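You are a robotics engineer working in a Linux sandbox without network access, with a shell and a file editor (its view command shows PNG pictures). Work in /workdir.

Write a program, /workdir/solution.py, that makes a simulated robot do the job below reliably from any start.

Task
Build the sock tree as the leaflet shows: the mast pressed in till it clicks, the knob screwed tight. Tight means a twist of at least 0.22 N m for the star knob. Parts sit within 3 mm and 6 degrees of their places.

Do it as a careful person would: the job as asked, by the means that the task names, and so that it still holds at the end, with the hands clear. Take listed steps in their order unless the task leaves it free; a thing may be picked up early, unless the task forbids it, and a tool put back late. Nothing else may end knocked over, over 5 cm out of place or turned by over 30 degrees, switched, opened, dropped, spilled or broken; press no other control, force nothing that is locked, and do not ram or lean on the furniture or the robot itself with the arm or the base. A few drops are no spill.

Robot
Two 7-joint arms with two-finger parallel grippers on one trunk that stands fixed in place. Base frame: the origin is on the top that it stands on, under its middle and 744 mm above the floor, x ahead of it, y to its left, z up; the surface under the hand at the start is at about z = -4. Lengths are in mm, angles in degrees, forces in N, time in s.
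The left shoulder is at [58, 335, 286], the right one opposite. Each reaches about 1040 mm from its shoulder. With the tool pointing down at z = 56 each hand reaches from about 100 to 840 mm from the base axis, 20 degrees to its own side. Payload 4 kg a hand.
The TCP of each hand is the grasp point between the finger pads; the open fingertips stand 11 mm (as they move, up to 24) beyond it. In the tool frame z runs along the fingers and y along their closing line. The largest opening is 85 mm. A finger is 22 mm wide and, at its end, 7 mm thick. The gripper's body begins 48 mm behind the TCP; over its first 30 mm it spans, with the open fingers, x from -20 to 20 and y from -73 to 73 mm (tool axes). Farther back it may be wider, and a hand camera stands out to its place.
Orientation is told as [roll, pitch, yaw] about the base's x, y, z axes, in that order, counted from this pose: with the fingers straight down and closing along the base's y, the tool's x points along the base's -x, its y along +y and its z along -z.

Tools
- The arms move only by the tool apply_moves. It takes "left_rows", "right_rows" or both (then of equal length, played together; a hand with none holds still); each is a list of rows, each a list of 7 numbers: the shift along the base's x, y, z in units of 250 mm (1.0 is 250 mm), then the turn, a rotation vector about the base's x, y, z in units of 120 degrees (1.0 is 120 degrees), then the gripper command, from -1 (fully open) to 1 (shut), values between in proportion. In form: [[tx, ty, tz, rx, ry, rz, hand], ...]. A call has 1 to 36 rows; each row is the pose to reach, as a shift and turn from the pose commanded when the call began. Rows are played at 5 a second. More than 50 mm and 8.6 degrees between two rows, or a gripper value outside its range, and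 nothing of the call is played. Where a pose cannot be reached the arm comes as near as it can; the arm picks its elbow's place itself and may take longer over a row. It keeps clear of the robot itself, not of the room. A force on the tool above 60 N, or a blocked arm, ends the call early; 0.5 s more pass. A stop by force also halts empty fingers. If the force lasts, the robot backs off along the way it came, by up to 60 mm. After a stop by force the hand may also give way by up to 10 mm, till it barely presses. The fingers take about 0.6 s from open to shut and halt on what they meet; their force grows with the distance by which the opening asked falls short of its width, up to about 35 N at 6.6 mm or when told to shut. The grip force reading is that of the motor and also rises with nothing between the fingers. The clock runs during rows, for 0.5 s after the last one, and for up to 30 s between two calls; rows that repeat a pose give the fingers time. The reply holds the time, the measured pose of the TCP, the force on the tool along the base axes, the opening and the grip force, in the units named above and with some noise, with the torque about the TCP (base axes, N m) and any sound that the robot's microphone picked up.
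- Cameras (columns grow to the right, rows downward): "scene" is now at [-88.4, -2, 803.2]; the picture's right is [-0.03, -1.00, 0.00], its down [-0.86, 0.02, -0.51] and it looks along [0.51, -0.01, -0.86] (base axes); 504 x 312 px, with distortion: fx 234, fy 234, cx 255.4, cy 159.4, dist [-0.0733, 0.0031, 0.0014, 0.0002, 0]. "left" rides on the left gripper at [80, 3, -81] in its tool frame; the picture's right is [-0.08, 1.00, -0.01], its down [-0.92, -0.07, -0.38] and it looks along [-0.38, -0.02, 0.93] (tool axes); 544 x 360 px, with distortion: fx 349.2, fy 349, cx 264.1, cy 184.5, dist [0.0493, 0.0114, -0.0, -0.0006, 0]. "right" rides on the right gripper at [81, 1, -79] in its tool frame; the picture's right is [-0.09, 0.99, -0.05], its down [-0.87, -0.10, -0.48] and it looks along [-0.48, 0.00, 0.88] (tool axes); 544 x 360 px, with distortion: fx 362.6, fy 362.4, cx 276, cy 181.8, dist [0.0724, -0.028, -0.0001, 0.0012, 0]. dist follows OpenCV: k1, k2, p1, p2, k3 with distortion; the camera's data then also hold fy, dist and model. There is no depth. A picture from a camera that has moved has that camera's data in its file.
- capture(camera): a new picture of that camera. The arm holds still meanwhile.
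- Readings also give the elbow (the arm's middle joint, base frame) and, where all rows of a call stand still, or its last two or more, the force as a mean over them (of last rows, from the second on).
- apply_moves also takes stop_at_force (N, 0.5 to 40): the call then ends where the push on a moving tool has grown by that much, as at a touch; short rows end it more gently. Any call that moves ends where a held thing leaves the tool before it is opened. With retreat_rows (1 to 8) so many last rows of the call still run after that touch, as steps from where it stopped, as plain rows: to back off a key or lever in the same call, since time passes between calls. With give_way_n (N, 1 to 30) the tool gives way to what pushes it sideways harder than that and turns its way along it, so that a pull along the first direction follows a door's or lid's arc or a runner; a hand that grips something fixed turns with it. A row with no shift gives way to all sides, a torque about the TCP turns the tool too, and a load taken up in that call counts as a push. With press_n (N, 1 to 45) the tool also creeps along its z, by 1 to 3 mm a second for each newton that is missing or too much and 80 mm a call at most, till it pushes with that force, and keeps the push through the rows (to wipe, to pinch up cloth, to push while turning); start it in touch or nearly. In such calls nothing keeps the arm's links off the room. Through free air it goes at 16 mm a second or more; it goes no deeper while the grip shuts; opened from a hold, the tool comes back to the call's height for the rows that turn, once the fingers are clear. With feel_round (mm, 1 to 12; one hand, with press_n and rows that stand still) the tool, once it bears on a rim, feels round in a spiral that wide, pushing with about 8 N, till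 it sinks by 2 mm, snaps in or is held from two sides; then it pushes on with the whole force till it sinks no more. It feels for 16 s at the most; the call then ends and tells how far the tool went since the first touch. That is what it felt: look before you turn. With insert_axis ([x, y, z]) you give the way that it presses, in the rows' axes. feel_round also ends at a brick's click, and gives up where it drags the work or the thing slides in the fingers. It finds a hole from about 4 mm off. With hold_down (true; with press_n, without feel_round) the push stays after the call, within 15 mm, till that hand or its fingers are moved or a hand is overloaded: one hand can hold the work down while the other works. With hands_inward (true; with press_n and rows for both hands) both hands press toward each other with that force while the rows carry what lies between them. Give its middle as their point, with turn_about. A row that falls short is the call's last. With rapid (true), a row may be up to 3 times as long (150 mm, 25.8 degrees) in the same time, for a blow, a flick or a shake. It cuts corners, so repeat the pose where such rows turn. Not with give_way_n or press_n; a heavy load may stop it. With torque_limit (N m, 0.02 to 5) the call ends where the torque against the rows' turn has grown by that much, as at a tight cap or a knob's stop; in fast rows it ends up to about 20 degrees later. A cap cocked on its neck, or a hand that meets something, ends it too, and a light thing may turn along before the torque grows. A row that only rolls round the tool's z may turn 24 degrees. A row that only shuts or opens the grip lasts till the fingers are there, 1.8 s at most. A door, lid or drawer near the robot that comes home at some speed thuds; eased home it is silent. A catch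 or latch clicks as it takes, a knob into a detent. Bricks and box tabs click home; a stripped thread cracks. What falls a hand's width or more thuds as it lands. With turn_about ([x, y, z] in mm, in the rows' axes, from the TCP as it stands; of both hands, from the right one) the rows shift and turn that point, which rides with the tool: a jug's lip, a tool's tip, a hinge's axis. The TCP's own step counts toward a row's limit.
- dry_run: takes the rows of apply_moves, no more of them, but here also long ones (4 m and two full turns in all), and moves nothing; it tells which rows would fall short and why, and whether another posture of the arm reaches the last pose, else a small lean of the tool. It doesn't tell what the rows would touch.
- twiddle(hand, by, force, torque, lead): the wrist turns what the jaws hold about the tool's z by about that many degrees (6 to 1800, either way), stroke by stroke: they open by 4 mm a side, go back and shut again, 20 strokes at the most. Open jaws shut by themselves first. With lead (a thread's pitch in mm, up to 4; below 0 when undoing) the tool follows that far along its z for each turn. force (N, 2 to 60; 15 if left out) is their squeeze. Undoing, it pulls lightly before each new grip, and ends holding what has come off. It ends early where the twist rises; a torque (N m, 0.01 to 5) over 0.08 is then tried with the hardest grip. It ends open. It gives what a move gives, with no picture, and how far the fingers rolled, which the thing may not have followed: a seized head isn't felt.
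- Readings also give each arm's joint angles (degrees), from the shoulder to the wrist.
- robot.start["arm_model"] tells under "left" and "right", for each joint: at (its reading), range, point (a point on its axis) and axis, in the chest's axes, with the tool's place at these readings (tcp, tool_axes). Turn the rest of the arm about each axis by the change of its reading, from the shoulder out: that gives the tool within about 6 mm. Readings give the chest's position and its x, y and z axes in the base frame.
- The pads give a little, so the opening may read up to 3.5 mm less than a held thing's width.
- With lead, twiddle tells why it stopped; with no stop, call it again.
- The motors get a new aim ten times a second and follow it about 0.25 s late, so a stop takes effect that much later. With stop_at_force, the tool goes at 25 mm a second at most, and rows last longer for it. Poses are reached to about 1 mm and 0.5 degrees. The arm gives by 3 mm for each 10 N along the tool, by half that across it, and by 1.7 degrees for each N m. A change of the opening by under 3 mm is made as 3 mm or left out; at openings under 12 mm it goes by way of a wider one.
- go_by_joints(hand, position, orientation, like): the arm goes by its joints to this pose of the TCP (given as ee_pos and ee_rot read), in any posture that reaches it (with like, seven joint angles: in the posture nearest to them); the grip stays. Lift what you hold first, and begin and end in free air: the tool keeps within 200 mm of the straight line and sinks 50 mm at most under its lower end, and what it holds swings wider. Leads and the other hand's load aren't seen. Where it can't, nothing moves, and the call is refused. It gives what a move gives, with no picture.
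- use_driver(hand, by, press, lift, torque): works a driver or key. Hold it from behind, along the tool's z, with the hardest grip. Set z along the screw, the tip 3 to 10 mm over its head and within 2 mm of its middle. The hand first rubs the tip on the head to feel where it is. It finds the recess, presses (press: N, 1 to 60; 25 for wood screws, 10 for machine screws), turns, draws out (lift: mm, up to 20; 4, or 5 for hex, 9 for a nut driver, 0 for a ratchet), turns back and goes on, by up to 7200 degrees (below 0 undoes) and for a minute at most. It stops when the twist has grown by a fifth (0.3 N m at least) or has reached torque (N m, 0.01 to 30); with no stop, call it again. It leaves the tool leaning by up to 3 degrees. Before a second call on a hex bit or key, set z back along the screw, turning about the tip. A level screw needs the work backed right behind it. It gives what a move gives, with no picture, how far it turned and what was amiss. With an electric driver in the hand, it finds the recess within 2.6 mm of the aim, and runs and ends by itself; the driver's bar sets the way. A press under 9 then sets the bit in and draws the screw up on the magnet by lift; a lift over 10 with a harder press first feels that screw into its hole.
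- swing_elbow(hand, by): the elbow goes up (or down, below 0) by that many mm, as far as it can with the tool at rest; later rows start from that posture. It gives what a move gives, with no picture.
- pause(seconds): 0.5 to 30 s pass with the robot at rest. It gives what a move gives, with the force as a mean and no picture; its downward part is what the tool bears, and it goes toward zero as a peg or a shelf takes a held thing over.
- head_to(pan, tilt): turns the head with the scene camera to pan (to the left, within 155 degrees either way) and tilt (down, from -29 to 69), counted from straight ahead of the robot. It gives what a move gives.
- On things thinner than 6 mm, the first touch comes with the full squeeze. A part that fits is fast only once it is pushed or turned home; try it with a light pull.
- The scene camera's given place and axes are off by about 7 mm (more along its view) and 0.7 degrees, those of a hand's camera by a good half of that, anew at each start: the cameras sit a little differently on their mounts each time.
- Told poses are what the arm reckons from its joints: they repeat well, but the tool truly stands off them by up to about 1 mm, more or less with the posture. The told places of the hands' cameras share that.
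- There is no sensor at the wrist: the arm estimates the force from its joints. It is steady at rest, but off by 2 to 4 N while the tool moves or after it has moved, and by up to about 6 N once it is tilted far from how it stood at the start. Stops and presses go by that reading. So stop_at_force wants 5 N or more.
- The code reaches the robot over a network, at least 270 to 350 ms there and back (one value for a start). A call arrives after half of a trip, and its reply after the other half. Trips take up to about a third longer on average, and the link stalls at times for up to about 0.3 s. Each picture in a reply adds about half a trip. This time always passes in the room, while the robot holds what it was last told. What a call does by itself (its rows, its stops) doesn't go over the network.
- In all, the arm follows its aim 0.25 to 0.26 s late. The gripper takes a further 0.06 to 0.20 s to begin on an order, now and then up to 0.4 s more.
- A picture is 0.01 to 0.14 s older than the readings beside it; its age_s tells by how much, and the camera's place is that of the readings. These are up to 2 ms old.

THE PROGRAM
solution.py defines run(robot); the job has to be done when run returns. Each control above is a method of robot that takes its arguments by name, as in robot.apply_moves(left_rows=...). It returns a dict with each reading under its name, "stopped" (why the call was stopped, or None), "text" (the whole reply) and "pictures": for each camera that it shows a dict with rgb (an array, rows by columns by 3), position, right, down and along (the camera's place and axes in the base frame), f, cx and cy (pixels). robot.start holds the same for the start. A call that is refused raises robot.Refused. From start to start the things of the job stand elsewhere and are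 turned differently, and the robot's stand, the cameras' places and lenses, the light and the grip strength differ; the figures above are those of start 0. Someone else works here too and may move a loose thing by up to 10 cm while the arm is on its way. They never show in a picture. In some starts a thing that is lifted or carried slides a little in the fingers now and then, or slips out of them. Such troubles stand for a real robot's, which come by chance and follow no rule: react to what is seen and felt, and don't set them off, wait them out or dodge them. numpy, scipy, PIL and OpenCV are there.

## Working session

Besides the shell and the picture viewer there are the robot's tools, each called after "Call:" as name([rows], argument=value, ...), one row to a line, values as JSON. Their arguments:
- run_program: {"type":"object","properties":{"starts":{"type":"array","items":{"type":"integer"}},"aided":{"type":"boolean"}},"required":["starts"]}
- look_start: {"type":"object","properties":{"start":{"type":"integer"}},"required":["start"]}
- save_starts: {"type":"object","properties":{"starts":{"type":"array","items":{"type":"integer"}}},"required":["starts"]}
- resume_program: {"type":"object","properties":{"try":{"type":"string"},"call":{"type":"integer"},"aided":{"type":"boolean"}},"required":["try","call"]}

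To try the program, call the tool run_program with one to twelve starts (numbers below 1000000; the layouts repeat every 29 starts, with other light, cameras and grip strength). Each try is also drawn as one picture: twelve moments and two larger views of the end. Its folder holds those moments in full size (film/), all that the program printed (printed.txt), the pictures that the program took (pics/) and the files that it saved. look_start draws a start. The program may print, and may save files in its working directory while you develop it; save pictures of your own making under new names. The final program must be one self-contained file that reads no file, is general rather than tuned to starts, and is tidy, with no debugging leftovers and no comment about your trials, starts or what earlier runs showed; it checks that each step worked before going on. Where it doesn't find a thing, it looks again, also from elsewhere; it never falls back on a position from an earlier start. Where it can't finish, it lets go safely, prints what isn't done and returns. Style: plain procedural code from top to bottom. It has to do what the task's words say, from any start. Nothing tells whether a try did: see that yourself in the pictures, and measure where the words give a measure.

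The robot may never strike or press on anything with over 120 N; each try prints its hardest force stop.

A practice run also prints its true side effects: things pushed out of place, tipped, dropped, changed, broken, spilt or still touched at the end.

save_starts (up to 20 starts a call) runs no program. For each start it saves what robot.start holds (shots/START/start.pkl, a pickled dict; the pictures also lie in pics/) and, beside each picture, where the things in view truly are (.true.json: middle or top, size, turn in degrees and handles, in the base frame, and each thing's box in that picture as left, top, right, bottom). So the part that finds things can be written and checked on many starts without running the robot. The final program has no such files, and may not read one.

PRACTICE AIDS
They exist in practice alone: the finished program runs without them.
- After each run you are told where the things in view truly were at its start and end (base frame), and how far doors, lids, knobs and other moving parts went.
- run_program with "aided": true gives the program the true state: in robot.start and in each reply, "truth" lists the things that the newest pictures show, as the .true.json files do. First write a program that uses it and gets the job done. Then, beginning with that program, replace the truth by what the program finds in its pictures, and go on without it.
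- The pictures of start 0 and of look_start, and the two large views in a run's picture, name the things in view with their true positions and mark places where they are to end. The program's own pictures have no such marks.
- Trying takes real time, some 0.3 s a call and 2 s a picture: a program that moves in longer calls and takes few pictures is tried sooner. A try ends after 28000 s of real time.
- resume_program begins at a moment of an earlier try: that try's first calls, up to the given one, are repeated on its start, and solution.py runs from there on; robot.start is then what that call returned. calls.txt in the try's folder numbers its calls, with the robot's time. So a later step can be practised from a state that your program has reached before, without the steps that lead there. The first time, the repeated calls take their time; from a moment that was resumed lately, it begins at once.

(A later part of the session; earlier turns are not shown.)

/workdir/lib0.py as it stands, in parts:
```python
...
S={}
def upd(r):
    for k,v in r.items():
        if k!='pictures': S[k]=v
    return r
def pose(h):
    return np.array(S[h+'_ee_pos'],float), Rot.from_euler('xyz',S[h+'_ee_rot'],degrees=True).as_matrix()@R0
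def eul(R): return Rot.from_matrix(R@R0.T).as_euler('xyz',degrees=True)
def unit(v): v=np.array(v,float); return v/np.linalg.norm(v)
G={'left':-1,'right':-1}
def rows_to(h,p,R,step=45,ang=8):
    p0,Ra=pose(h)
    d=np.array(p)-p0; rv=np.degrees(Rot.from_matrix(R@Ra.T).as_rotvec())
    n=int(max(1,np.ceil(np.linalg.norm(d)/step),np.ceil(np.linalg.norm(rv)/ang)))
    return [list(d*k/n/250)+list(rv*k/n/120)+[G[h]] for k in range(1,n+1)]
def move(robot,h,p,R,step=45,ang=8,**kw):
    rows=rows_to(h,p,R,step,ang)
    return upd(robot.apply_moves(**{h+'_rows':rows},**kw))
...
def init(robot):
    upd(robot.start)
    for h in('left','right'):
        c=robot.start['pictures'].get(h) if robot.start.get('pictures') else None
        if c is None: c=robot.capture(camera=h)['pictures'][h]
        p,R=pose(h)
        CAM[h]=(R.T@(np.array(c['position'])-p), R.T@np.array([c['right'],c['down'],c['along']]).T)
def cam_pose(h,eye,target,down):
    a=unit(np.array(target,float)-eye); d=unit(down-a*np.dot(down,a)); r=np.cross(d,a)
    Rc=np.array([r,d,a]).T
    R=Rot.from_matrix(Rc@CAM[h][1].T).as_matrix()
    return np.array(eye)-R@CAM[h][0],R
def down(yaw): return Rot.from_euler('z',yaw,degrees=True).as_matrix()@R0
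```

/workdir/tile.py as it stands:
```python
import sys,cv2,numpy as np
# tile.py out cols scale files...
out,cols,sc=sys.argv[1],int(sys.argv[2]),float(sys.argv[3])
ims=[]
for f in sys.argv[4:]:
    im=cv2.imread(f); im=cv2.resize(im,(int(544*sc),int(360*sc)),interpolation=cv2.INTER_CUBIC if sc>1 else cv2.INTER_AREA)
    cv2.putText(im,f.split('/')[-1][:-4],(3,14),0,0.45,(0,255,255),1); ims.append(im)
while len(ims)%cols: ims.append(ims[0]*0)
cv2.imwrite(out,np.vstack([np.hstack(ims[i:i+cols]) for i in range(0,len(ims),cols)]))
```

View /workdir/tmp/a.png

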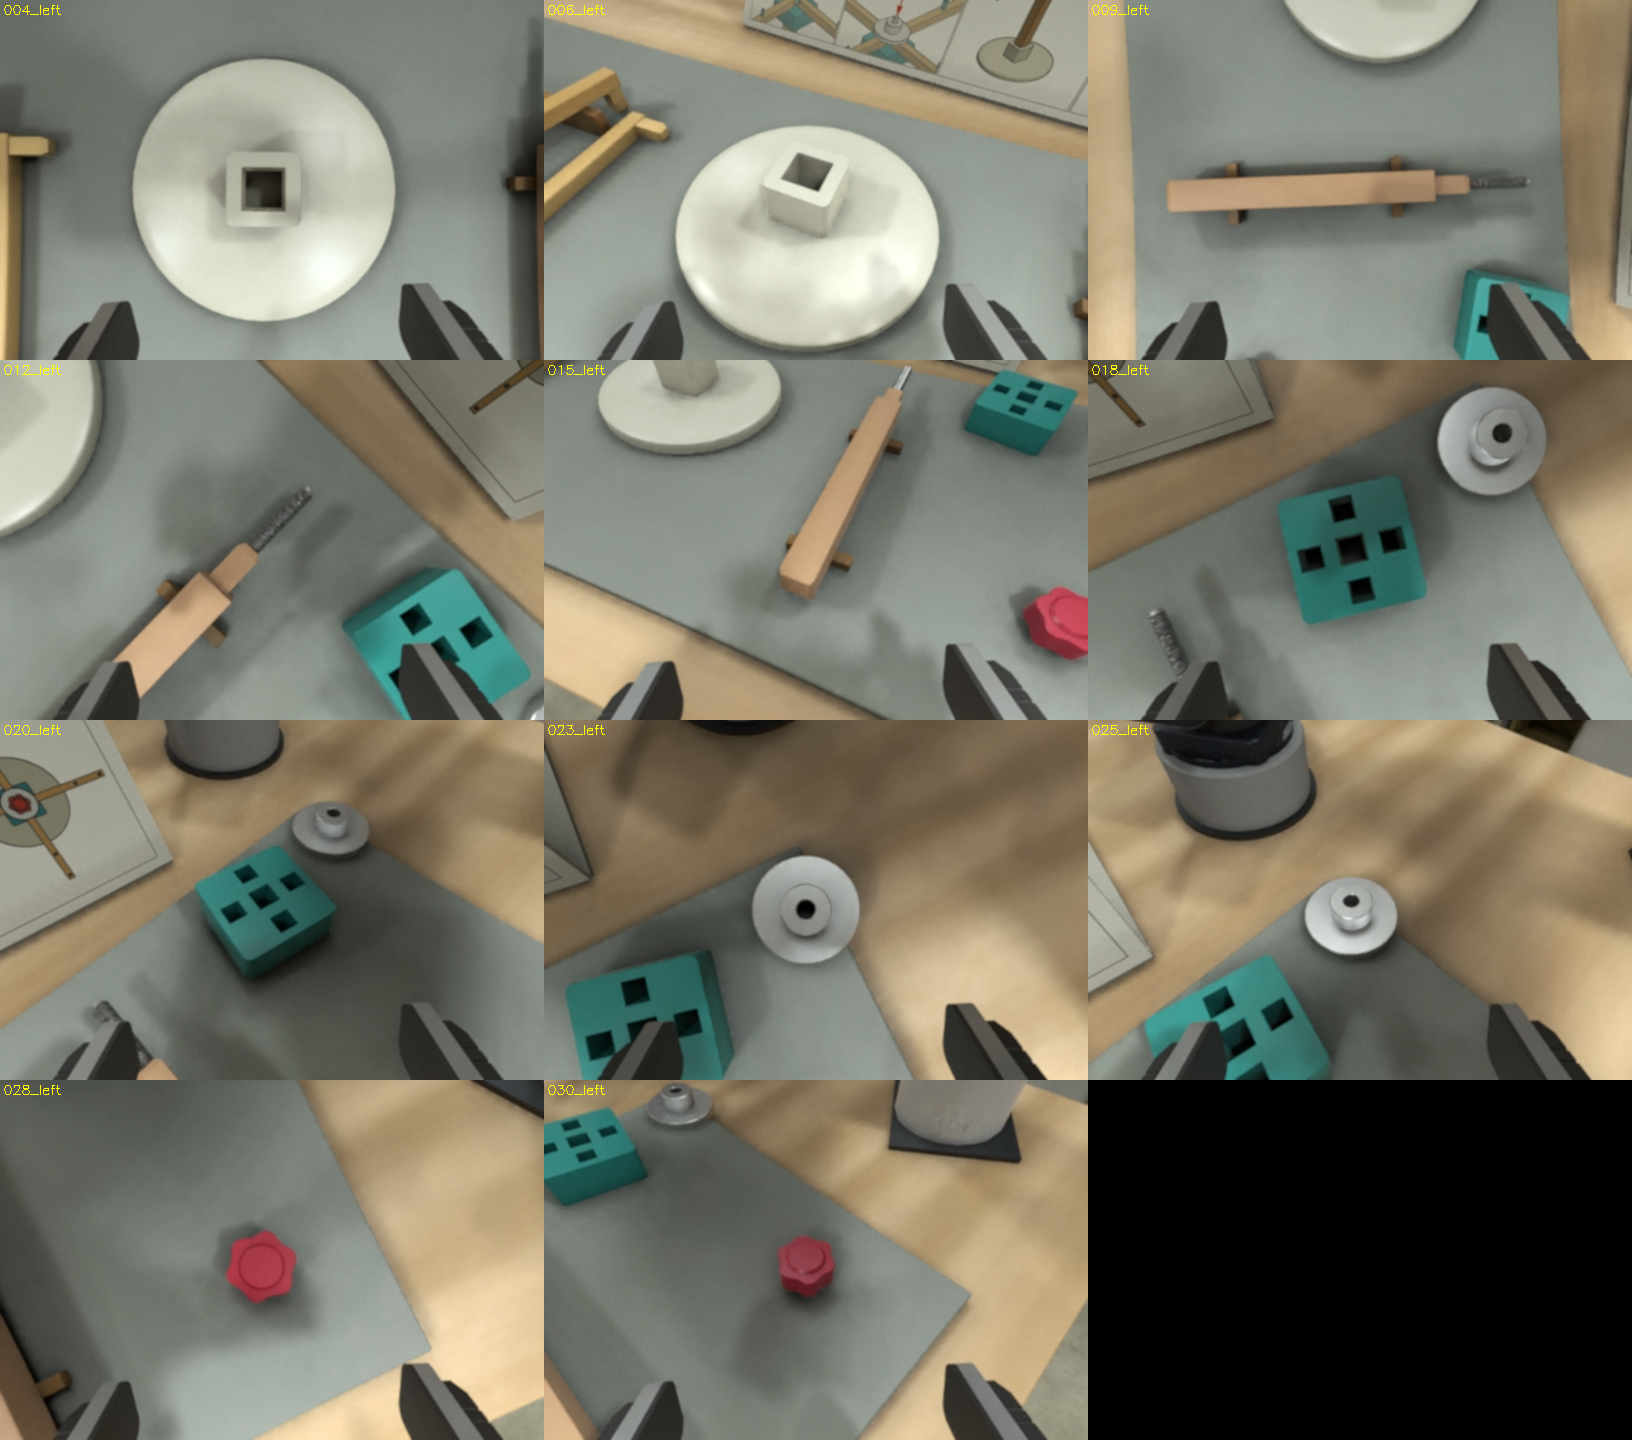

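View /workdir/tmp/b.png

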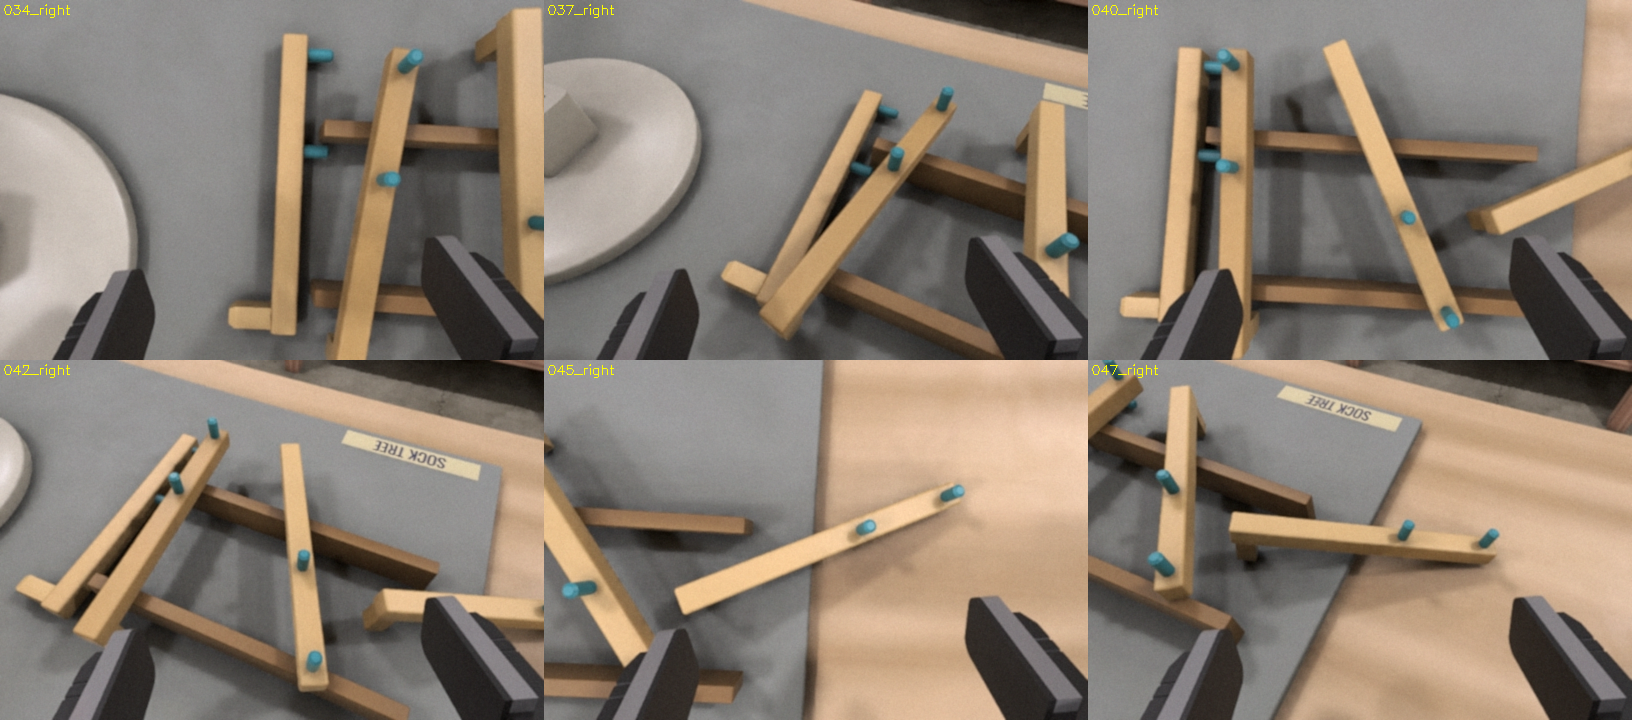

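```bash
cd /workdir && cat > tmp/cams.py <<'E'
import pickle,numpy as np,cv2
exec(open('lib0.py').read())
ims=[]
for s in range(29):
    d=pickle.load(open(f'shots/{s}/start.pkl','rb')); upd(d)
    o=[]
    for h in('left','right'):
        c=d['pictures'][h]; p,R=pose(h)
        t=R.T@(c['position']-p); Rc=np.array([c['right'],c['down'],c['along']])
        v=Rc@(p-c['position']); a=R.T@c['along']
        o.append(f"{t.round().astype(int)} tilt {np.degrees(np.arctan2(-a[0],a[2])):.0f} f {c['f']:.0f} tcp {c['cx']+c['f']*v[0]/v[2]:.0f},{c['cy']+c['f']*v[1]/v[2]:.0f} z{p[2]:.0f}")
    c=d['pictures']['scene']
    if s%2==0: print(s,*o,c['rgb'].shape,d['pictures']['left']['rgb'].shape,c['model'],c['f'],sep=' | ')
E
python3 tmp/cams.py
cat > ex3.py <<'E'
import time
def run(robot):
    init(robot)
    pics=[]
    def look(h,name,t,az,el,d):
        v=np.array([np.cos(np.radians(az))*np.cos(np.radians(el)),np.sin(np.radians(az))*np.cos(np.radians(el)),np.sin(np.radians(el))])
        p,R=cam_pose(h,np.array(t)+v*d,t,np.array([0,0,-1.]))
        try: r=upd(robot.go_by_joints(hand=h,position=list(p),orientation=list(eul(R))))
        except robot.Refused as e: print('ref',name,az,el,e); return
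    def shot(h,name):
        r=robot.capture(camera=h); pics.append((name,h,pose('left'),pose('right'),S['right_opening'],r['pictures'][h]))
    move(robot,'left',[450,400,400],down(0))
    move(robot,'right',[550,-200,350],down(0))
    look('left','a',[550,-200,420],90,0,280); shot('left','side')
    r=robot.dry_run(right_rows=[[0,0,0,0,0,.75,-1],[0,0,0,0,0,-.75,-1],[1.5,0,0,0,0,0,-1]]); print(r)
    r=robot.dry_run(right_rows=[[0,0,0.1,0,0,0,-1]]); print(r)
    upd(robot.go_by_joints(hand='right',position=[550,-200,350],orientation=[0,0,90]))
    for g in(-1,-.5,0,.25,.5,.75,1):
        G['right']=g
        r=upd(robot.apply_moves(right_rows=[[0,0,0,0,0,0,g]])); print(g,S['right_opening'],S['right_grip_force'],S['t'],S['right_ee_pos'])
        shot('left','front'); shot('right','own')
    print(r['text'])
    pickle.dump(pics,open('pics.pkl','wb'))
E
cat lib0.py ex3.py > solution.py
```

```text
0 | [ 79   3 -80] tilt 22 f 349 tcp 272,329 z301 | [ 81   2 -79] tilt 29 f 363 tcp 278,292 z326 | (312, 504, 3) | (360, 544, 3) | radial | 234.0
2 | [ 77   3 -82] tilt 23 f 328 tcp 267,293 z343 | [ 77   8 -80] tilt 25 f 329 tcp 235,290 z346 | (312, 504, 3) | (360, 544, 3) | radial | 290.1
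4 | [ 82  -4 -77] tilt 21 f 357 tcp 289,353 z319 | [ 77   3 -82] tilt 28 f 363 tcp 248,275 z276 | (312, 504, 3) | (360, 544, 3) | radial | 300.0
6 | [ 78  -4 -79] tilt 27 f 333 tcp 271,283 z272 | [ 80  -4 -84] tilt 24 f 349 tcp 280,310 z276 | (312, 504, 3) | (360, 544, 3) | radial | 295.7
8 | [ 81   4 -82] tilt 21 f 362 tcp 292,333 z243 | [ 75   2 -78] tilt 23 f 326 tcp 281,300 z328 | (312, 504, 3) | (360, 544, 3) | radial | 212.4
10 | [ 81  -2 -83] tilt 28 f 339 tcp 266,267 z286 | [ 83   8 -84] tilt 22 f 303 tcp 255,313 z343 | (312, 504, 3) | (360, 544, 3) | radial | 296.0
12 | [ 76  -1 -77] tilt 21 f 328 tcp 308,315 z279 | [ 77  -4 -84] tilt 27 f 310 tcp 274,271 z340 | (312, 504, 3) | (360, 544, 3) | radial | 208.8
14 | [ 76  -4 -79] tilt 29 f 315 tcp 280,273 z321 | [ 78   5 -81] tilt 29 f 308 tcp 274,270 z274 | (312, 504, 3) | (360, 544, 3) | radial | 269.8
16 | [ 80   0 -83] tilt 21 f 336 tcp 279,325 z290 | [ 84   7 -82] tilt 28 f 341 tcp 280,283 z316 | (312, 504, 3) | (360, 544, 3) | radial | 284.5
18 | [ 77  -4 -82] tilt 24 f 304 tcp 292,293 z286 | [ 78  -1 -78] tilt 25 f 364 tcp 284,310 z305 | (312, 504, 3) | (360, 544, 3) | radial | 231.0
20 | [ 76  -6 -81] tilt 22 f 350 tcp 303,306 z356 | [ 80   1 -82] tilt 30 f 295 tcp 272,256 z285 | (312, 504, 3) | (360, 544, 3) | radial | 272.2
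22 | [ 79  -1 -83] tilt 24 f 336 tcp 281,301 z303 | [ 82   7 -84] tilt 30 f 352 tcp 263,273 z276 | (312, 504, 3) | (360, 544, 3) | radial | 214.5
24 | [ 79   4 -82] tilt 28 f 291 tcp 285,261 z307 | [ 81  -3 -82] tilt 27 f 317 tcp 293,276 z286 | (312, 504, 3) | (360, 544, 3) | radial | 259.1
26 | [ 79   0 -81] tilt 24 f 348 tcp 269,312 z308 | [ 78   3 -84] tilt 30 f 374 tcp 285,271 z293 | (312, 504, 3) | (360, 544, 3) | radial | 228.9
28 | [ 77   4 -80] tilt 25 f 358 tcp 257,307 z273 | [ 80   1 -78] tilt 22 f 340 tcp 293,334 z334 | (312, 504, 3) | (360, 544, 3) | radial | 213.6
```

Call:
run_program(starts=[1])

```text
start 1: the program ran to its end; ended at 35 s after 28 calls; force stops 0; side effects: none; picture: runs/006_start1/film.png
truly, at the start (base frame, mm): square hub middle [394.0, 295.0, 14.0], turned -139.0 degrees; drying arm middle [404.0, -355.0, 25.0], turned -161.0 degrees; drying arm middle [438.0, -238.0, 8.0], turned -89.0 degrees; drying arm middle [534.0, -424.0, 1.0], turned -179.0 degrees; drying arm middle [524.0, -302.0, 8.0], turned 71.0 degrees; clamp disc middle [351.0, 193.0, 11.0], turned -70.0 degrees; wooden mast middle [455.0, 129.0, 19.0], turned 173.0 degrees; star knob middle [305.0, 313.0, 5.0], turned 68.0 degrees; sock tree board middle [440.0, -37.0, 8.0], turned 84.0 degrees; sock tree foot middle [411.0, -34.0, 24.0], turned 84.0 degrees; sock tree leaflet middle [166.0, 23.0, 126.0], turned 83.0 degrees
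truly, at the end (base frame, mm): square hub middle [394.0, 295.0, 14.0], turned -139.0 degrees; drying arm middle [404.0, -355.0, 25.0], turned -161.0 degrees; drying arm middle [438.0, -238.0, 8.0], turned -89.0 degrees; drying arm middle [534.0, -424.0, 1.0], turned -179.0 degrees; drying arm middle [524.0, -302.0, 8.0], turned 71.0 degrees; clamp disc middle [351.0, 193.0, 11.0], turned -70.0 degrees; wooden mast middle [455.0, 129.0, 19.0], turned 173.0 degrees; star knob middle [305.0, 313.0, 5.0], turned 68.0 degrees; sock tree board middle [440.0, -37.0, 8.0], turned 84.0 degrees; sock tree foot middle [411.0, -34.0, 24.0], turned 84.0 degrees
ref a 90 0 it found no way there; nothing moved
{'stopped': None, 'text': 'right hand would fall short: row 1, 2, 3 (row 1: joint 6, 7 at its end (1 is at the shoulder); short by 1.0 mm and 38.0 degrees; no clear posture reaches the last pose from here)', 'right hand would fall short': 'row 1, 2, 3 (row 1: joint 6, 7 at its end (1 is at the shoulder); short by 1.0 mm and 38.0 degrees; no clear posture reaches the last pose from here)', 'pictures': {}}
{'stopped': None, 'text': 'every row is in reach', 'every row is in reach': '', 'pictures': {}}
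-1 85.2 0.2 19.7 [550.4, -200.1, 350.0]
-0.5 64.3 0.1 22.1 [550.3, -200.1, 349.9]
0 42.4 0.0 24.5 [550.4, -200.1, 349.9]
0.25 32.5 0.0 26.7 [550.4, -200.1, 349.9]
0.5 21.2 0.1 28.9 [550.4, -200.1, 349.8]
0.75 10.4 0.1 31.0 [550.4, -200.1, 349.8]
1 0.0 20.1 33.4 [550.4, -200.1, 349.7]
t: 33.4
left_ee_pos: [449.9, 398.7, 399.8]
left_ee_rot: [0.0, 0.0, 0.0]
left_wrist_force: [2.6, 2.4, -2.0]
left_mean force: [2.68, 2.5, -1.95]
left_moment: [-0.32, 0.43, 0.02]
left_opening: 85.2
left_grip_force: 0.0
left_joint angles: [-48.7, 18.4, -55.8, 75.5, 15.2, 93.8, 175.2]
left_elbow: [138.1, 431.2, 687.0]
right_ee_pos: [550.4, -200.1, 349.7]
right_ee_rot: [0.1, 0.0, 90.1]
right_wrist_force: [-1.3, -0.2, -0.3]
right_mean force: [-1.34, -0.11, -0.32]
right_moment: [0.0, -0.12, -0.13]
right_opening: 0.0
right_grip_force: 20.1
right_joint angles: [32.6, 28.9, 33.2, 63.6, -15.4, 91.6, -93.1]
right_elbow: [236.9, -224.0, 652.1]
right joints allow a turn about the tool's z of: [110.0, -290.0]
chest position: [0.0, -0.1, 285.8]
chest axes: [[1.0, 0.0, 0.0], [0.0, 1.0, 0.0], [0.0, 0.0, 1.0]]
head pan, tilt: [-14.2, 54.9]
```

```bash
cd /workdir; R=$(ls -d runs/* | tail -1); F=($(ls $R/pics/*.png | grep -v 000_)); python3 tile.py tmp/a.png 3 1 ${F[0]} ${F[1]} ${F[5]} ${F[9]} ${F[13]} ${F[12]}; head -c 2500 $R/printed.txt
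```

```text
ref a 90 0 it found no way there; nothing moved
{'stopped': None, 'text': 'right hand would fall short: row 1, 2, 3 (row 1: joint 6, 7 at its end (1 is at the shoulder); short by 1.0 mm and 38.0 degrees; no clear posture reaches the last pose from here)', 'right hand would fall short': 'row 1, 2, 3 (row 1: joint 6, 7 at its end (1 is at the shoulder); short by 1.0 mm and 38.0 degrees; no clear posture reaches the last pose from here)', 'pictures': {}}
{'stopped': None, 'text': 'every row is in reach', 'every row is in reach': '', 'pictures': {}}
-1 85.2 0.2 19.7 [550.4, -200.1, 350.0]
-0.5 64.3 0.1 22.1 [550.3, -200.1, 349.9]
0 42.4 0.0 24.5 [550.4, -200.1, 349.9]
0.25 32.5 0.0 26.7 [550.4, -200.1, 349.9]
0.5 21.2 0.1 28.9 [550.4, -200.1, 349.8]
0.75 10.4 0.1 31.0 [550.4, -200.1, 349.8]
1 0.0 20.1 33.4 [550.4, -200.1, 349.7]
t: 33.4
left_ee_pos: [449.9, 398.7, 399.8]
left_ee_rot: [0.0, 0.0, 0.0]
left_wrist_force: [2.6, 2.4, -2.0]
left_mean force: [2.68, 2.5, -1.95]
left_moment: [-0.32, 0.43, 0.02]
left_opening: 85.2
left_grip_force: 0.0
left_joint angles: [-48.7, 18.4, -55.8, 75.5, 15.2, 93.8, 175.2]
left_elbow: [138.1, 431.2, 687.0]
right_ee_pos: [550.4, -200.1, 349.7]
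right_ee_rot: [0.1, 0.0, 90.1]
right_wrist_force: [-1.3, -0.2, -0.3]
right_mean force: [-1.34, -0.11, -0.32]
right_moment: [0.0, -0.12, -0.13]
right_opening: 0.0
right_grip_force: 20.1
right_joint angles: [32.6, 28.9, 33.2, 63.6, -15.4, 91.6, -93.1]
right_elbow: [236.9, -224.0, 652.1]
right joints allow a turn about the tool's z of: [110.0, -290.0]
chest position: [0.0, -0.1, 285.8]
chest axes: [[1.0, 0.0, 0.0], [0.0, 1.0, 0.0], [0.0, 0.0, 1.0]]
head pan, tilt: [-14.2, 54.9]
```

View /workdir/tmp/a.png

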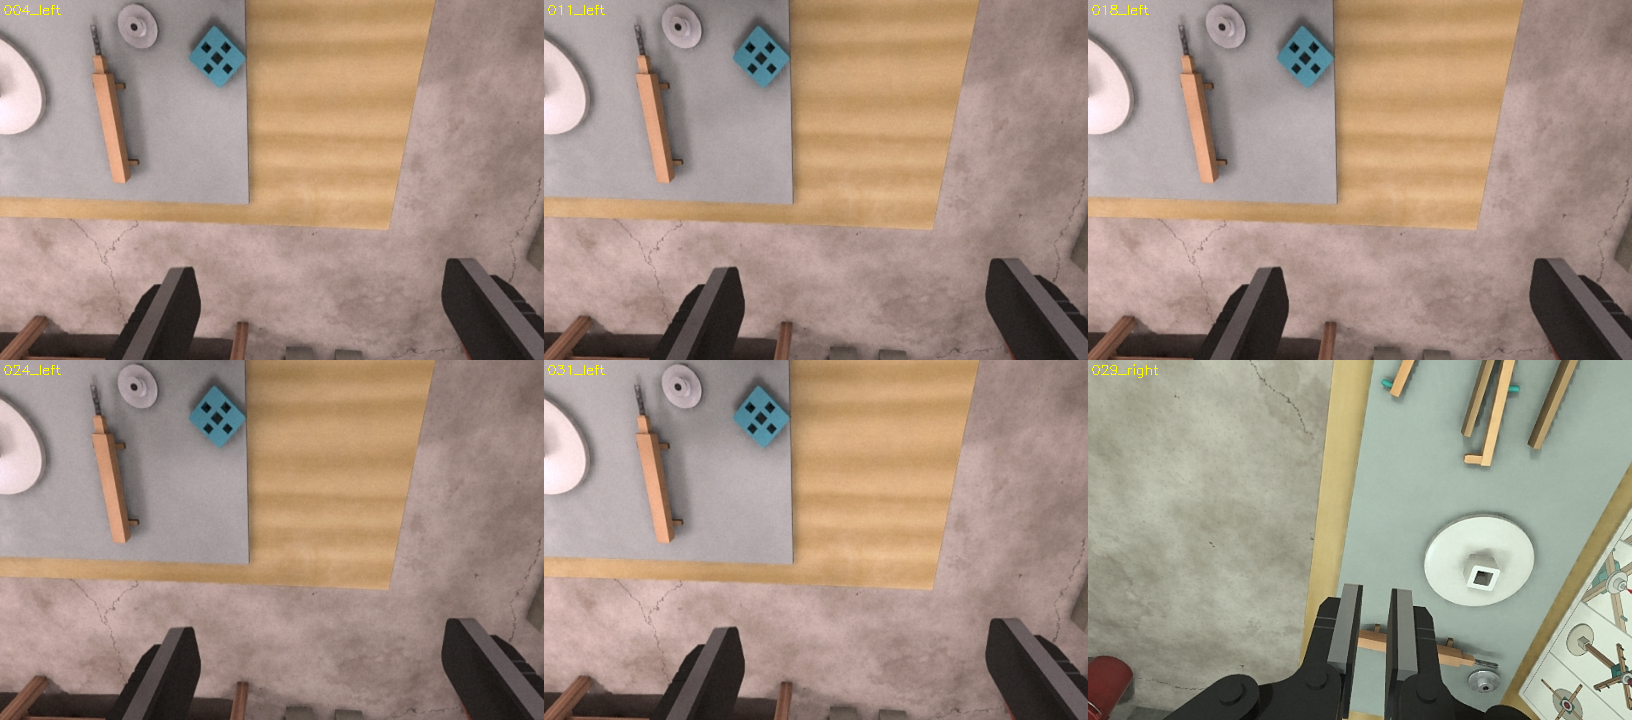

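```bash
cd /workdir && cat >> lib0.py <<'E'
def swivel(h):
    p,R=pose(h); s=1 if h=='left' else -1
    Sh=np.array([60,330*s,286.]); W=p-310*R[:,2]; E=np.array(S[h+'_elbow'])
    d=unit(W-Sh); up=unit(np.array([0,0,1.])-d*d[2]); out=np.cross(up,d)*s
    return np.degrees(np.arctan2((E-Sh)@out,(E-Sh)@up))
def frame(z,x):
    z=unit(z); x=unit(np.array(x,float)-z*np.dot(x,z)); return np.array([x,np.cross(z,x),z]).T
E
cat > ex4.py <<'E'
def run(robot):
    init(robot)
    pics=[];log=[]
    def mv(h,p,R):
        t=S['t']; n=len(rows_to(h,p,R)); r=move(robot,h,p,R); q,Q=pose(h)
        print(h,np.round(p),'rows',n,'dt %.1f'%(S['t']-t),'err %.1f %.1f'%(np.linalg.norm(q-p),np.degrees(Rot.from_matrix(Q@R.T).magnitude())),'sw %.0f'%swivel(h),S[h+'_joint angles'],r['stopped'],[k for k in r if k not in base])
        log.append((h,q,Q,S[h+'_joint angles']))
    base=set(robot.start)|{"left joints allow a turn about the tool's z of","right joints allow a turn about the tool's z of"}
    def shot(h,name):
        r=robot.capture(camera=h); pics.append((name,h,pose('left'),pose('right'),S['right_opening'],r['pictures'][h]))
    print(swivel('left'),swivel('right'))
    mv('right',[400,-400,400],down(-60))
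    for k in range(2):
        for p,y in(([450,300,350],60),([450,300,350],170),([500,0,330],150),([300,100,350],100),([650,200,200],200),([300,600,200],150),([450,300,350],60)):
            mv('left',p,down(y))
    mv('left',[450,100,350],frame([0,-1,-1],[0,-1,1]))
    mv('right',[480,-230,330],down(-20))
    p,R=cam_pose('left',np.array([480,60,450.]),[480,-230,410],np.array([0,0,-1.]))
    mv('left',p,R); shot('left','side')
    mv('right',[480,-230,330],down(0)); shot('left','side')
    mv('right',[480,-230,330],down(-90))
    for g in(-1,0,.75,1):
        G['right']=g
        r=upd(robot.apply_moves(right_rows=[[0,0,0,0,0,0,g]]))
        shot('left','front')
    G['right']=-1
    mv('left',[500,200,300],frame([1,-1,-1],[0,0,1]))
    mv('left',[400,100,300],frame([-1,0,-1],[0,0,1]))
    mv('left',[450,300,350],down(120))
    pickle.dump((pics,log,robot.start['arm_model']),open('pics.pkl','wb'))
E
cat lib0.py ex4.py > solution.py
```

```text
(no output)
```

Call:
run_program(starts=[1], aided=true)

```text
start 1: the program ran to its end; ended at 80 s after 33 calls; force stops 0; side effects: none; picture: runs/007_start1/film.png
truly, at the start (base frame, mm): square hub middle [394.0, 295.0, 14.0], turned -139.0 degrees; drying arm middle [404.0, -355.0, 25.0], turned -161.0 degrees; drying arm middle [438.0, -238.0, 8.0], turned -89.0 degrees; drying arm middle [534.0, -424.0, 1.0], turned -179.0 degrees; drying arm middle [524.0, -302.0, 8.0], turned 71.0 degrees; clamp disc middle [351.0, 193.0, 11.0], turned -70.0 degrees; wooden mast middle [455.0, 129.0, 19.0], turned 173.0 degrees; star knob middle [305.0, 313.0, 5.0], turned 68.0 degrees; sock tree board middle [440.0, -37.0, 8.0], turned 84.0 degrees; sock tree foot middle [411.0, -34.0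, 24.0], turned 84.0 degrees; sock tree leaflet middle [166.0, 23.0, 126.0], turned 83.0 degrees
truly, at the end (base frame, mm): square hub middle [394.0, 295.0, 14.0], turned -139.0 degrees; drying arm middle [404.0, -355.0, 25.0], turned -161.0 degrees; drying arm middle [438.0, -238.0, 8.0], turned -89.0 degrees; drying arm middle [534.0, -424.0, 1.0], turned -179.0 degrees; drying arm middle [524.0, -302.0, 8.0], turned 71.0 degrees; clamp disc middle [351.0, 193.0, 11.0], turned -70.0 degrees; wooden mast middle [455.0, 129.0, 19.0], turned 173.0 degrees; star knob middle [305.0, 313.0, 5.0], turned 68.0 degrees; sock tree foot middle [411.0, -34.0, 24.0], turned 84.0 degrees; sock tree board middle [440.0, -37.0, 8.0], turned 84.0 degrees
truly, parts that move: jar sealer head slides from 0 (shut) to 38 (open) mm: 0.3 at the start, 0.3 to 0.3 on the way, 0.3 at the end
15.90619995704118 25.355067148135813
right [ 400 -400  400] rows 8 dt 2.5 err 0.8 0.1 sw 7 [-42.8, 6.3, -35.2, 83.9, 3.7, 90.8, 127.8] None []
left [450 300 350] rows 8 dt 2.4 err 0.5 0.3 sw 8 [-15.5, 12.6, -24.9, 85.6, 5.1, 83.1, 110.4] None []
left [450 300 350] rows 14 dt 3.6 err 0.1 0.4 sw 4 [-3.5, 11.5, -9.6, 85.8, 1.8, 83.2, 4.0] None []
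left [500   0 330] rows 7 dt 3.0 err 1.4 0.5 sw 14 [28.7, 35.2, -17.7, 54.6, 10.4, 91.4, -13.3] None []
left [300 100 350] rows 7 dt 2.9 err 1.3 0.3 sw 4 [15.5, 4.6, -30.4, 94.7, 2.2, 81.6, 34.1] None []
left [650 200 200] rows 13 dt 4.2 err 1.0 0.4 sw 5 [10.8, 45.4, -3.4, 57.9, 2.3, 77.1, -33.5] None []
left [300 600 200] rows 12 dt 4.0 err 1.5 0.3 sw 3 [-52.6, 14.9, -5.2, 110.9, 1.6, 54.2, 76.4] None []
left [450 300 350] rows 12 dt 3.3 err 1.2 0.4 sw 13 [-23.7, 14.1, -36.5, 85.4, 8.4, 83.4, 107.3] None []
left [450 300 350] rows 1 dt 1.7 err 1.3 0.1 sw 12 [-24.0, 13.9, -36.4, 85.6, 8.2, 83.3, 107.6] None []
left [450 300 350] rows 14 dt 3.6 err 0.6 0.6 sw 6 [-10.4, 11.9, -18.4, 85.7, 3.7, 83.0, 1.4] None []
left [500   0 330] rows 7 dt 3.0 err 1.2 0.5 sw 20 [24.9, 36.7, -26.7, 53.9, 15.7, 92.6, -15.8] None []
left [300 100 350] rows 7 dt 3.0 err 1.4 0.1 sw 6 [6.4, 5.2, -40.8, 94.6, 3.4, 81.4, 32.4] None []
left [650 200 200] rows 13 dt 3.5 err 0.4 0.2 sw 10 [7.7, 45.7, -10.5, 58.1, 7.7, 76.7, -36.6] None []
left [300 600 200] rows 12 dt 3.3 err 1.2 0.4 sw 6 [-62.1, 15.5, -16.1, 110.8, 4.7, 54.4, 73.8] None []
left [450 300 350] rows 12 dt 4.0 err 0.6 0.7 sw 17 [-31.1, 15.6, -47.3, 85.6, 11.9, 83.3, 103.4] None []
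left [450 100 350] rows 7 dt 2.3 err 0.8 0.3 sw 22 [-36.9, 21.8, -52.6, 98.2, -30.9, 61.5, 91.4] None []
right [ 480 -230  330] rows 5 dt 2.1 err 0.5 0.2 sw 22 [-17.3, 22.9, -46.2, 80.8, 16.3, 83.3, 131.4] None []
left [465. -39. 394.] rows 8 dt 2.4 err 0.9 0.4 sw 72 [-31.4, 76.7, -77.2, 109.5, -70.3, 36.8, 148.5] None []
right [ 480 -230  330] rows 3 dt 1.9 err 0.6 0.2 sw 25 [-19.9, 24.1, -51.0, 80.8, 18.6, 83.9, 149.6] None []
right [ 480 -230  330] rows 12 dt 3.7 err 1.1 0.5 sw 14 [-7.6, 19.5, -30.1, 81.4, 9.9, 81.8, 67.0] None []
left [500 200 300] rows 9 dt 3.9 err 1.2 0.3 sw 26 [-71.2, 22.0, -76.2, 128.1, -70.3, 17.7, 112.1] None []
left [400 100 300] rows 17 dt 5.0 err 0.8 0.3 sw 51 [1.2, 56.1, -59.1, 55.7, 10.2, 117.6, 125.2] None []
left [450 300 350] rows 16 dt 4.0 err 1.0 0.2 sw 11 [-20.9, 13.4, -32.6, 85.3, 7.4, 83.4, 48.3] None []
```

```bash
cd /workdir; R=$(ls -d runs/* | tail -1); F=($(ls $R/pics/*.png | grep -v 000_)); python3 tile.py tmp/a.png 3 1 ${F[@]}; head -c 700 $R/printed.txt
```

```text
15.90619995704118 25.355067148135813
right [ 400 -400  400] rows 8 dt 2.5 err 0.8 0.1 sw 7 [-42.8, 6.3, -35.2, 83.9, 3.7, 90.8, 127.8] None []
left [450 300 350] rows 8 dt 2.4 err 0.5 0.3 sw 8 [-15.5, 12.6, -24.9, 85.6, 5.1, 83.1, 110.4] None []
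left [450 300 350] rows 14 dt 3.6 err 0.1 0.4 sw 4 [-3.5, 11.5, -9.6, 85.8, 1.8, 83.2, 4.0] None []
left [500   0 330] rows 7 dt 3.0 err 1.4 0.5 sw 14 [28.7, 35.2, -17.7, 54.6, 10.4, 91.4, -13.3] None []
left [300 100 350] rows 7 dt 2.9 err 1.3 0.3 sw 4 [15.5, 4.6, -30.4, 94.7, 2.2, 81.6, 34.1] None []
left [650 200 200] rows 13 dt 4.2 err 1.0 0.4 sw 5 [10.8, 45.4, -3.4, 57.9, 2.3, 77.1, -33.5] None []
left [300 600 200] rows 12 dt 4.0 err 1.5 0.3 sw
```

View /workdir/tmp/a.png

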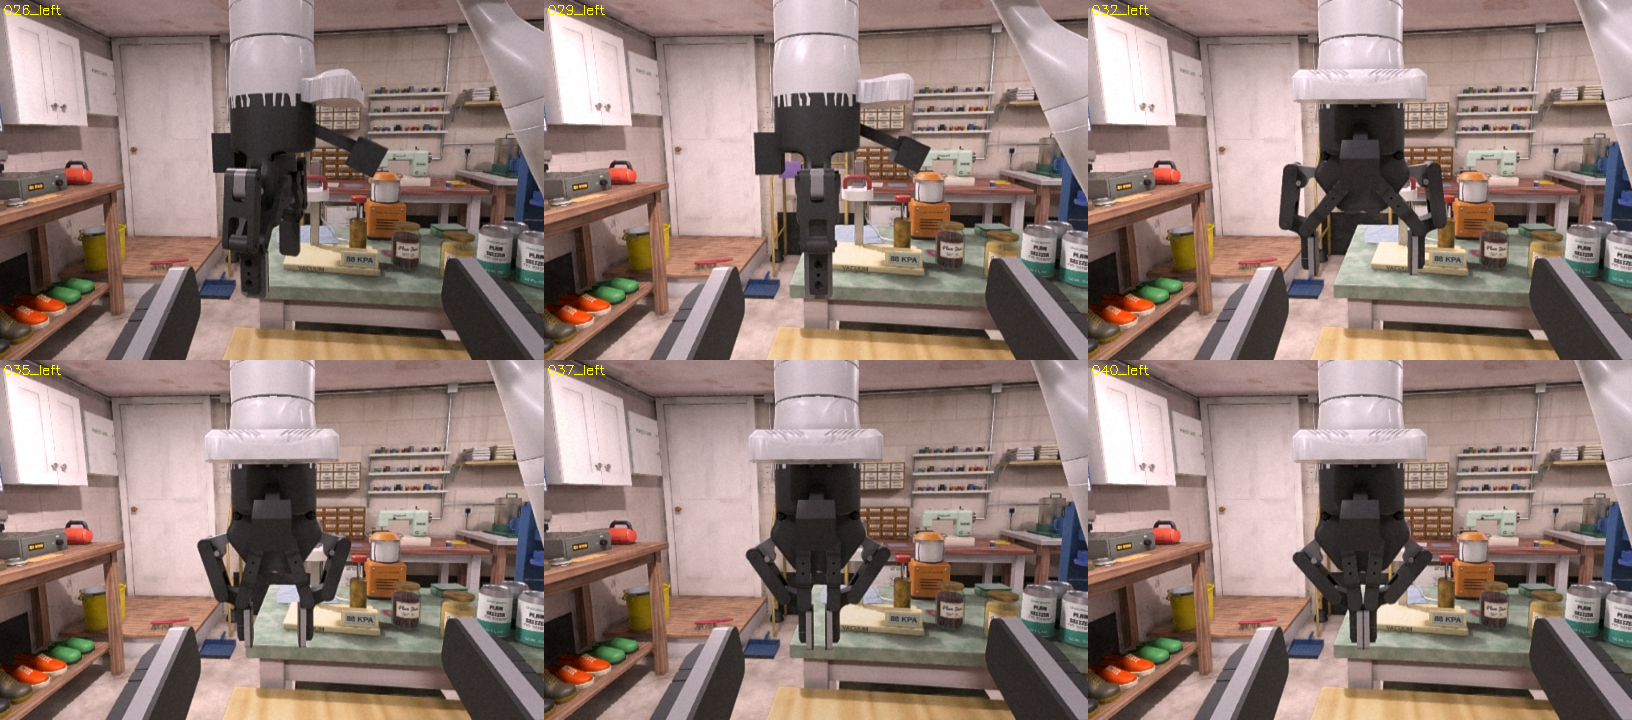

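```bash
cd /workdir && cat > tmp/grip.py <<'E'
import pickle,numpy as np,cv2
from scipy.spatial.transform import Rotation as Rot
pics,log,AM=pickle.load(open('runs/007_start1/pics.pkl','rb'))
def proj(c,P):
    v=(P-c['position'])@np.array([c['right'],c['down'],c['along']]).T
    x,y=v[...,0]/v[...,2],v[...,1]/v[...,2]; k1,k2,p1,p2,k3=c['dist']; r=x*x+y*y; g=1+r*(k1+r*k2)
    return np.stack([c['cx']+c['f']*(x*g+2*p1*x*y+p2*(r+2*x*x)),c['cy']+c['fy']*(y*g+p1*(r+2*y*y)+2*p2*x*y)],-1)
out=[]
for i,ax in((1,0),(2,1),(3,1),(4,1)):
    n,h,pl,pr,op,c=pics[i]; p,R=pr
    lo,hi=((-70,110) if ax==0 else (-20,90))
    u,z=np.meshgrid(np.arange(lo,hi,1/3),np.arange(-210,40,1/3))
    uv=proj(c,p+u[...,None]*R[:,ax]+z[...,None]*R[:,2]).astype(np.float32)
    im=cv2.remap(c['rgb'][:,:,::-1].copy(),uv[...,0],uv[...,1],cv2.INTER_CUBIC)
    im=(255*(im/255.)**.6).astype(np.uint8)
    for x in range(-60,110,20):
        if x>=lo: cv2.line(im,((x-lo)*3,0),((x-lo)*3,750),(0,200,0),1); cv2.putText(im,str(x),((x-lo)*3,745),0,.4,(0,0,255))
    for x in range(-200,40,20): cv2.line(im,(0,(x+210)*3),(900,(x+210)*3),(0,200,0),1); cv2.putText(im,str(x),(0,(x+210)*3),0,.4,(0,0,255))
    out.append(im)
cv2.imwrite('tmp/a.png',np.hstack(out))
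def fk(m,q):
    R=np.eye(3);t=np.array([0,0,285.8]);A=[];P=[]
    for a,p,d in zip(np.array(m['axis']),np.array(m['point']),np.radians(q-np.array(m['at']))):
        A.append(R@a);P.append(R@p+t)
        r=Rot.from_rotvec(a*d).as_matrix(); t=t+R@(p-r@p); R=R@r
    return R@m['tcp']+t,R@np.array(m['tool_axes']).T,np.array(A),np.array(P)
Q={h:np.array(AM[h]['at']) for h in AM}
for h,p,R,q in log:
    m=AM[h]; qq=Q[h].copy(); p0,Ra,_,_=fk(m,qq); rv=Rot.from_matrix(R@Ra.T).as_rotvec()
    for k in list(np.linspace(0,1,20))+[1,1]:
        pc,Rc,A,P=fk(m,qq); w=200
        e=np.r_[p0+(p-p0)*k-pc,w*Rot.from_matrix(Rot.from_rotvec(rv*k).as_matrix()@Ra@Rc.T).as_rotvec()]
        J=np.vstack([np.cross(A,pc-P).T,w*A.T]); qq+=np.degrees(J.T@np.linalg.solve(J@J.T+25*np.eye(6),e))
    pf,Rf,_,_=fk(m,np.array(q))
    print(h,(qq-q).round(1),(pf-p).round(1)); Q[h]=np.array(q)
E
python3 tmp/grip.py
```

```text
right [-0.5  0.  -0.6  0.   0.  -0.  -0. ] [ 0.3 -0.4  0. ]
left [-0.1  0.  -0.1 -0.1 -0.   0.   0. ] [-0.4  0.3 -0.1]
left [-0.3  0.1 -0.5 -0.1  0.1  0.1 -0.2] [-0.  -0.1 -0.1]
left [-0.3  0.  -0.7 -0.   0.4  0.1 -0.3] [ 0.1  0.1 -0.6]
left [-0.4 -0.  -0.4  0.  -0.  -0.1 -0.1] [-0.3  0.4 -0.2]
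left [ 0.5 -0.   1.2  0.  -0.8 -0.1  0.5] [-0.3 -0.2  0.2]
left [-1.2  0.2 -1.4 -0.1  0.5  0.1 -0.5] [ 0.4 -0.7  0.2]
left [ 1.2 -0.3  1.6  0.  -0.5  0.   0.5] [ 0.6  0.5 -0.1]
left [-0.1 -0.  -0.  -0.  -0.1 -0.  -0. ] [-0.2  0.1 -0.4]
left [-1.   0.1 -1.2  0.   0.2  0.  -0.3] [ 0.3 -0.1  0. ]
left [ 0.2 -0.2  0.6  0.1 -0.4 -0.1  0.2] [ 0.2 -0.3 -0. ]
left [-1.1  0.2 -1.2 -0.1  0.2  0.  -0.2] [-0.7 -0.  -0.2]
left [-0.1 -0.  -0.   0.1 -0.  -0.1  0. ] [-0.  -0.3 -0.2]
left [-0.3  0.  -0.4 -0.1  0.2  0.  -0.1] [-0.3 -0.3 -0.3]
left [ 0.7 -0.2  1.1  0.1 -0.4 -0.1  0.4] [-0.  -0.1  0.3]
left [-0.5  0.3 -0.8 -0.   0.4 -0.2 -0.3] [-0.6 -0.4 -0.1]
right [-0.4  0.1 -0.7  0.   0.4  0.1 -0.3] [0.  0.6 0. ]
left [ 0.3 -1.4  1.7 -0.  -1.7  2.   1. ] [0.  0.  0.3]
right [-0.1  0.1 -0.1 -0.   0.1  0.  -0. ] [-0.3  0.2  0.2]
right [-0.3  0.1 -0.4  0.   0.2  0.  -0.1] [0.1 0.4 0.5]
left [-0.1  0.2 -0.3  0.1 -0.1 -0.3  0.1] [0.1 0.1 0. ]
left [ 0.   0.1 -0.2 -0.   0.   0.  -0.2] [0.2 0.6 0.1]
left [-0.7  0.2 -0.8  0.   0.2  0.1 -0.2] [ 0.3 -0.8  0.5]
```

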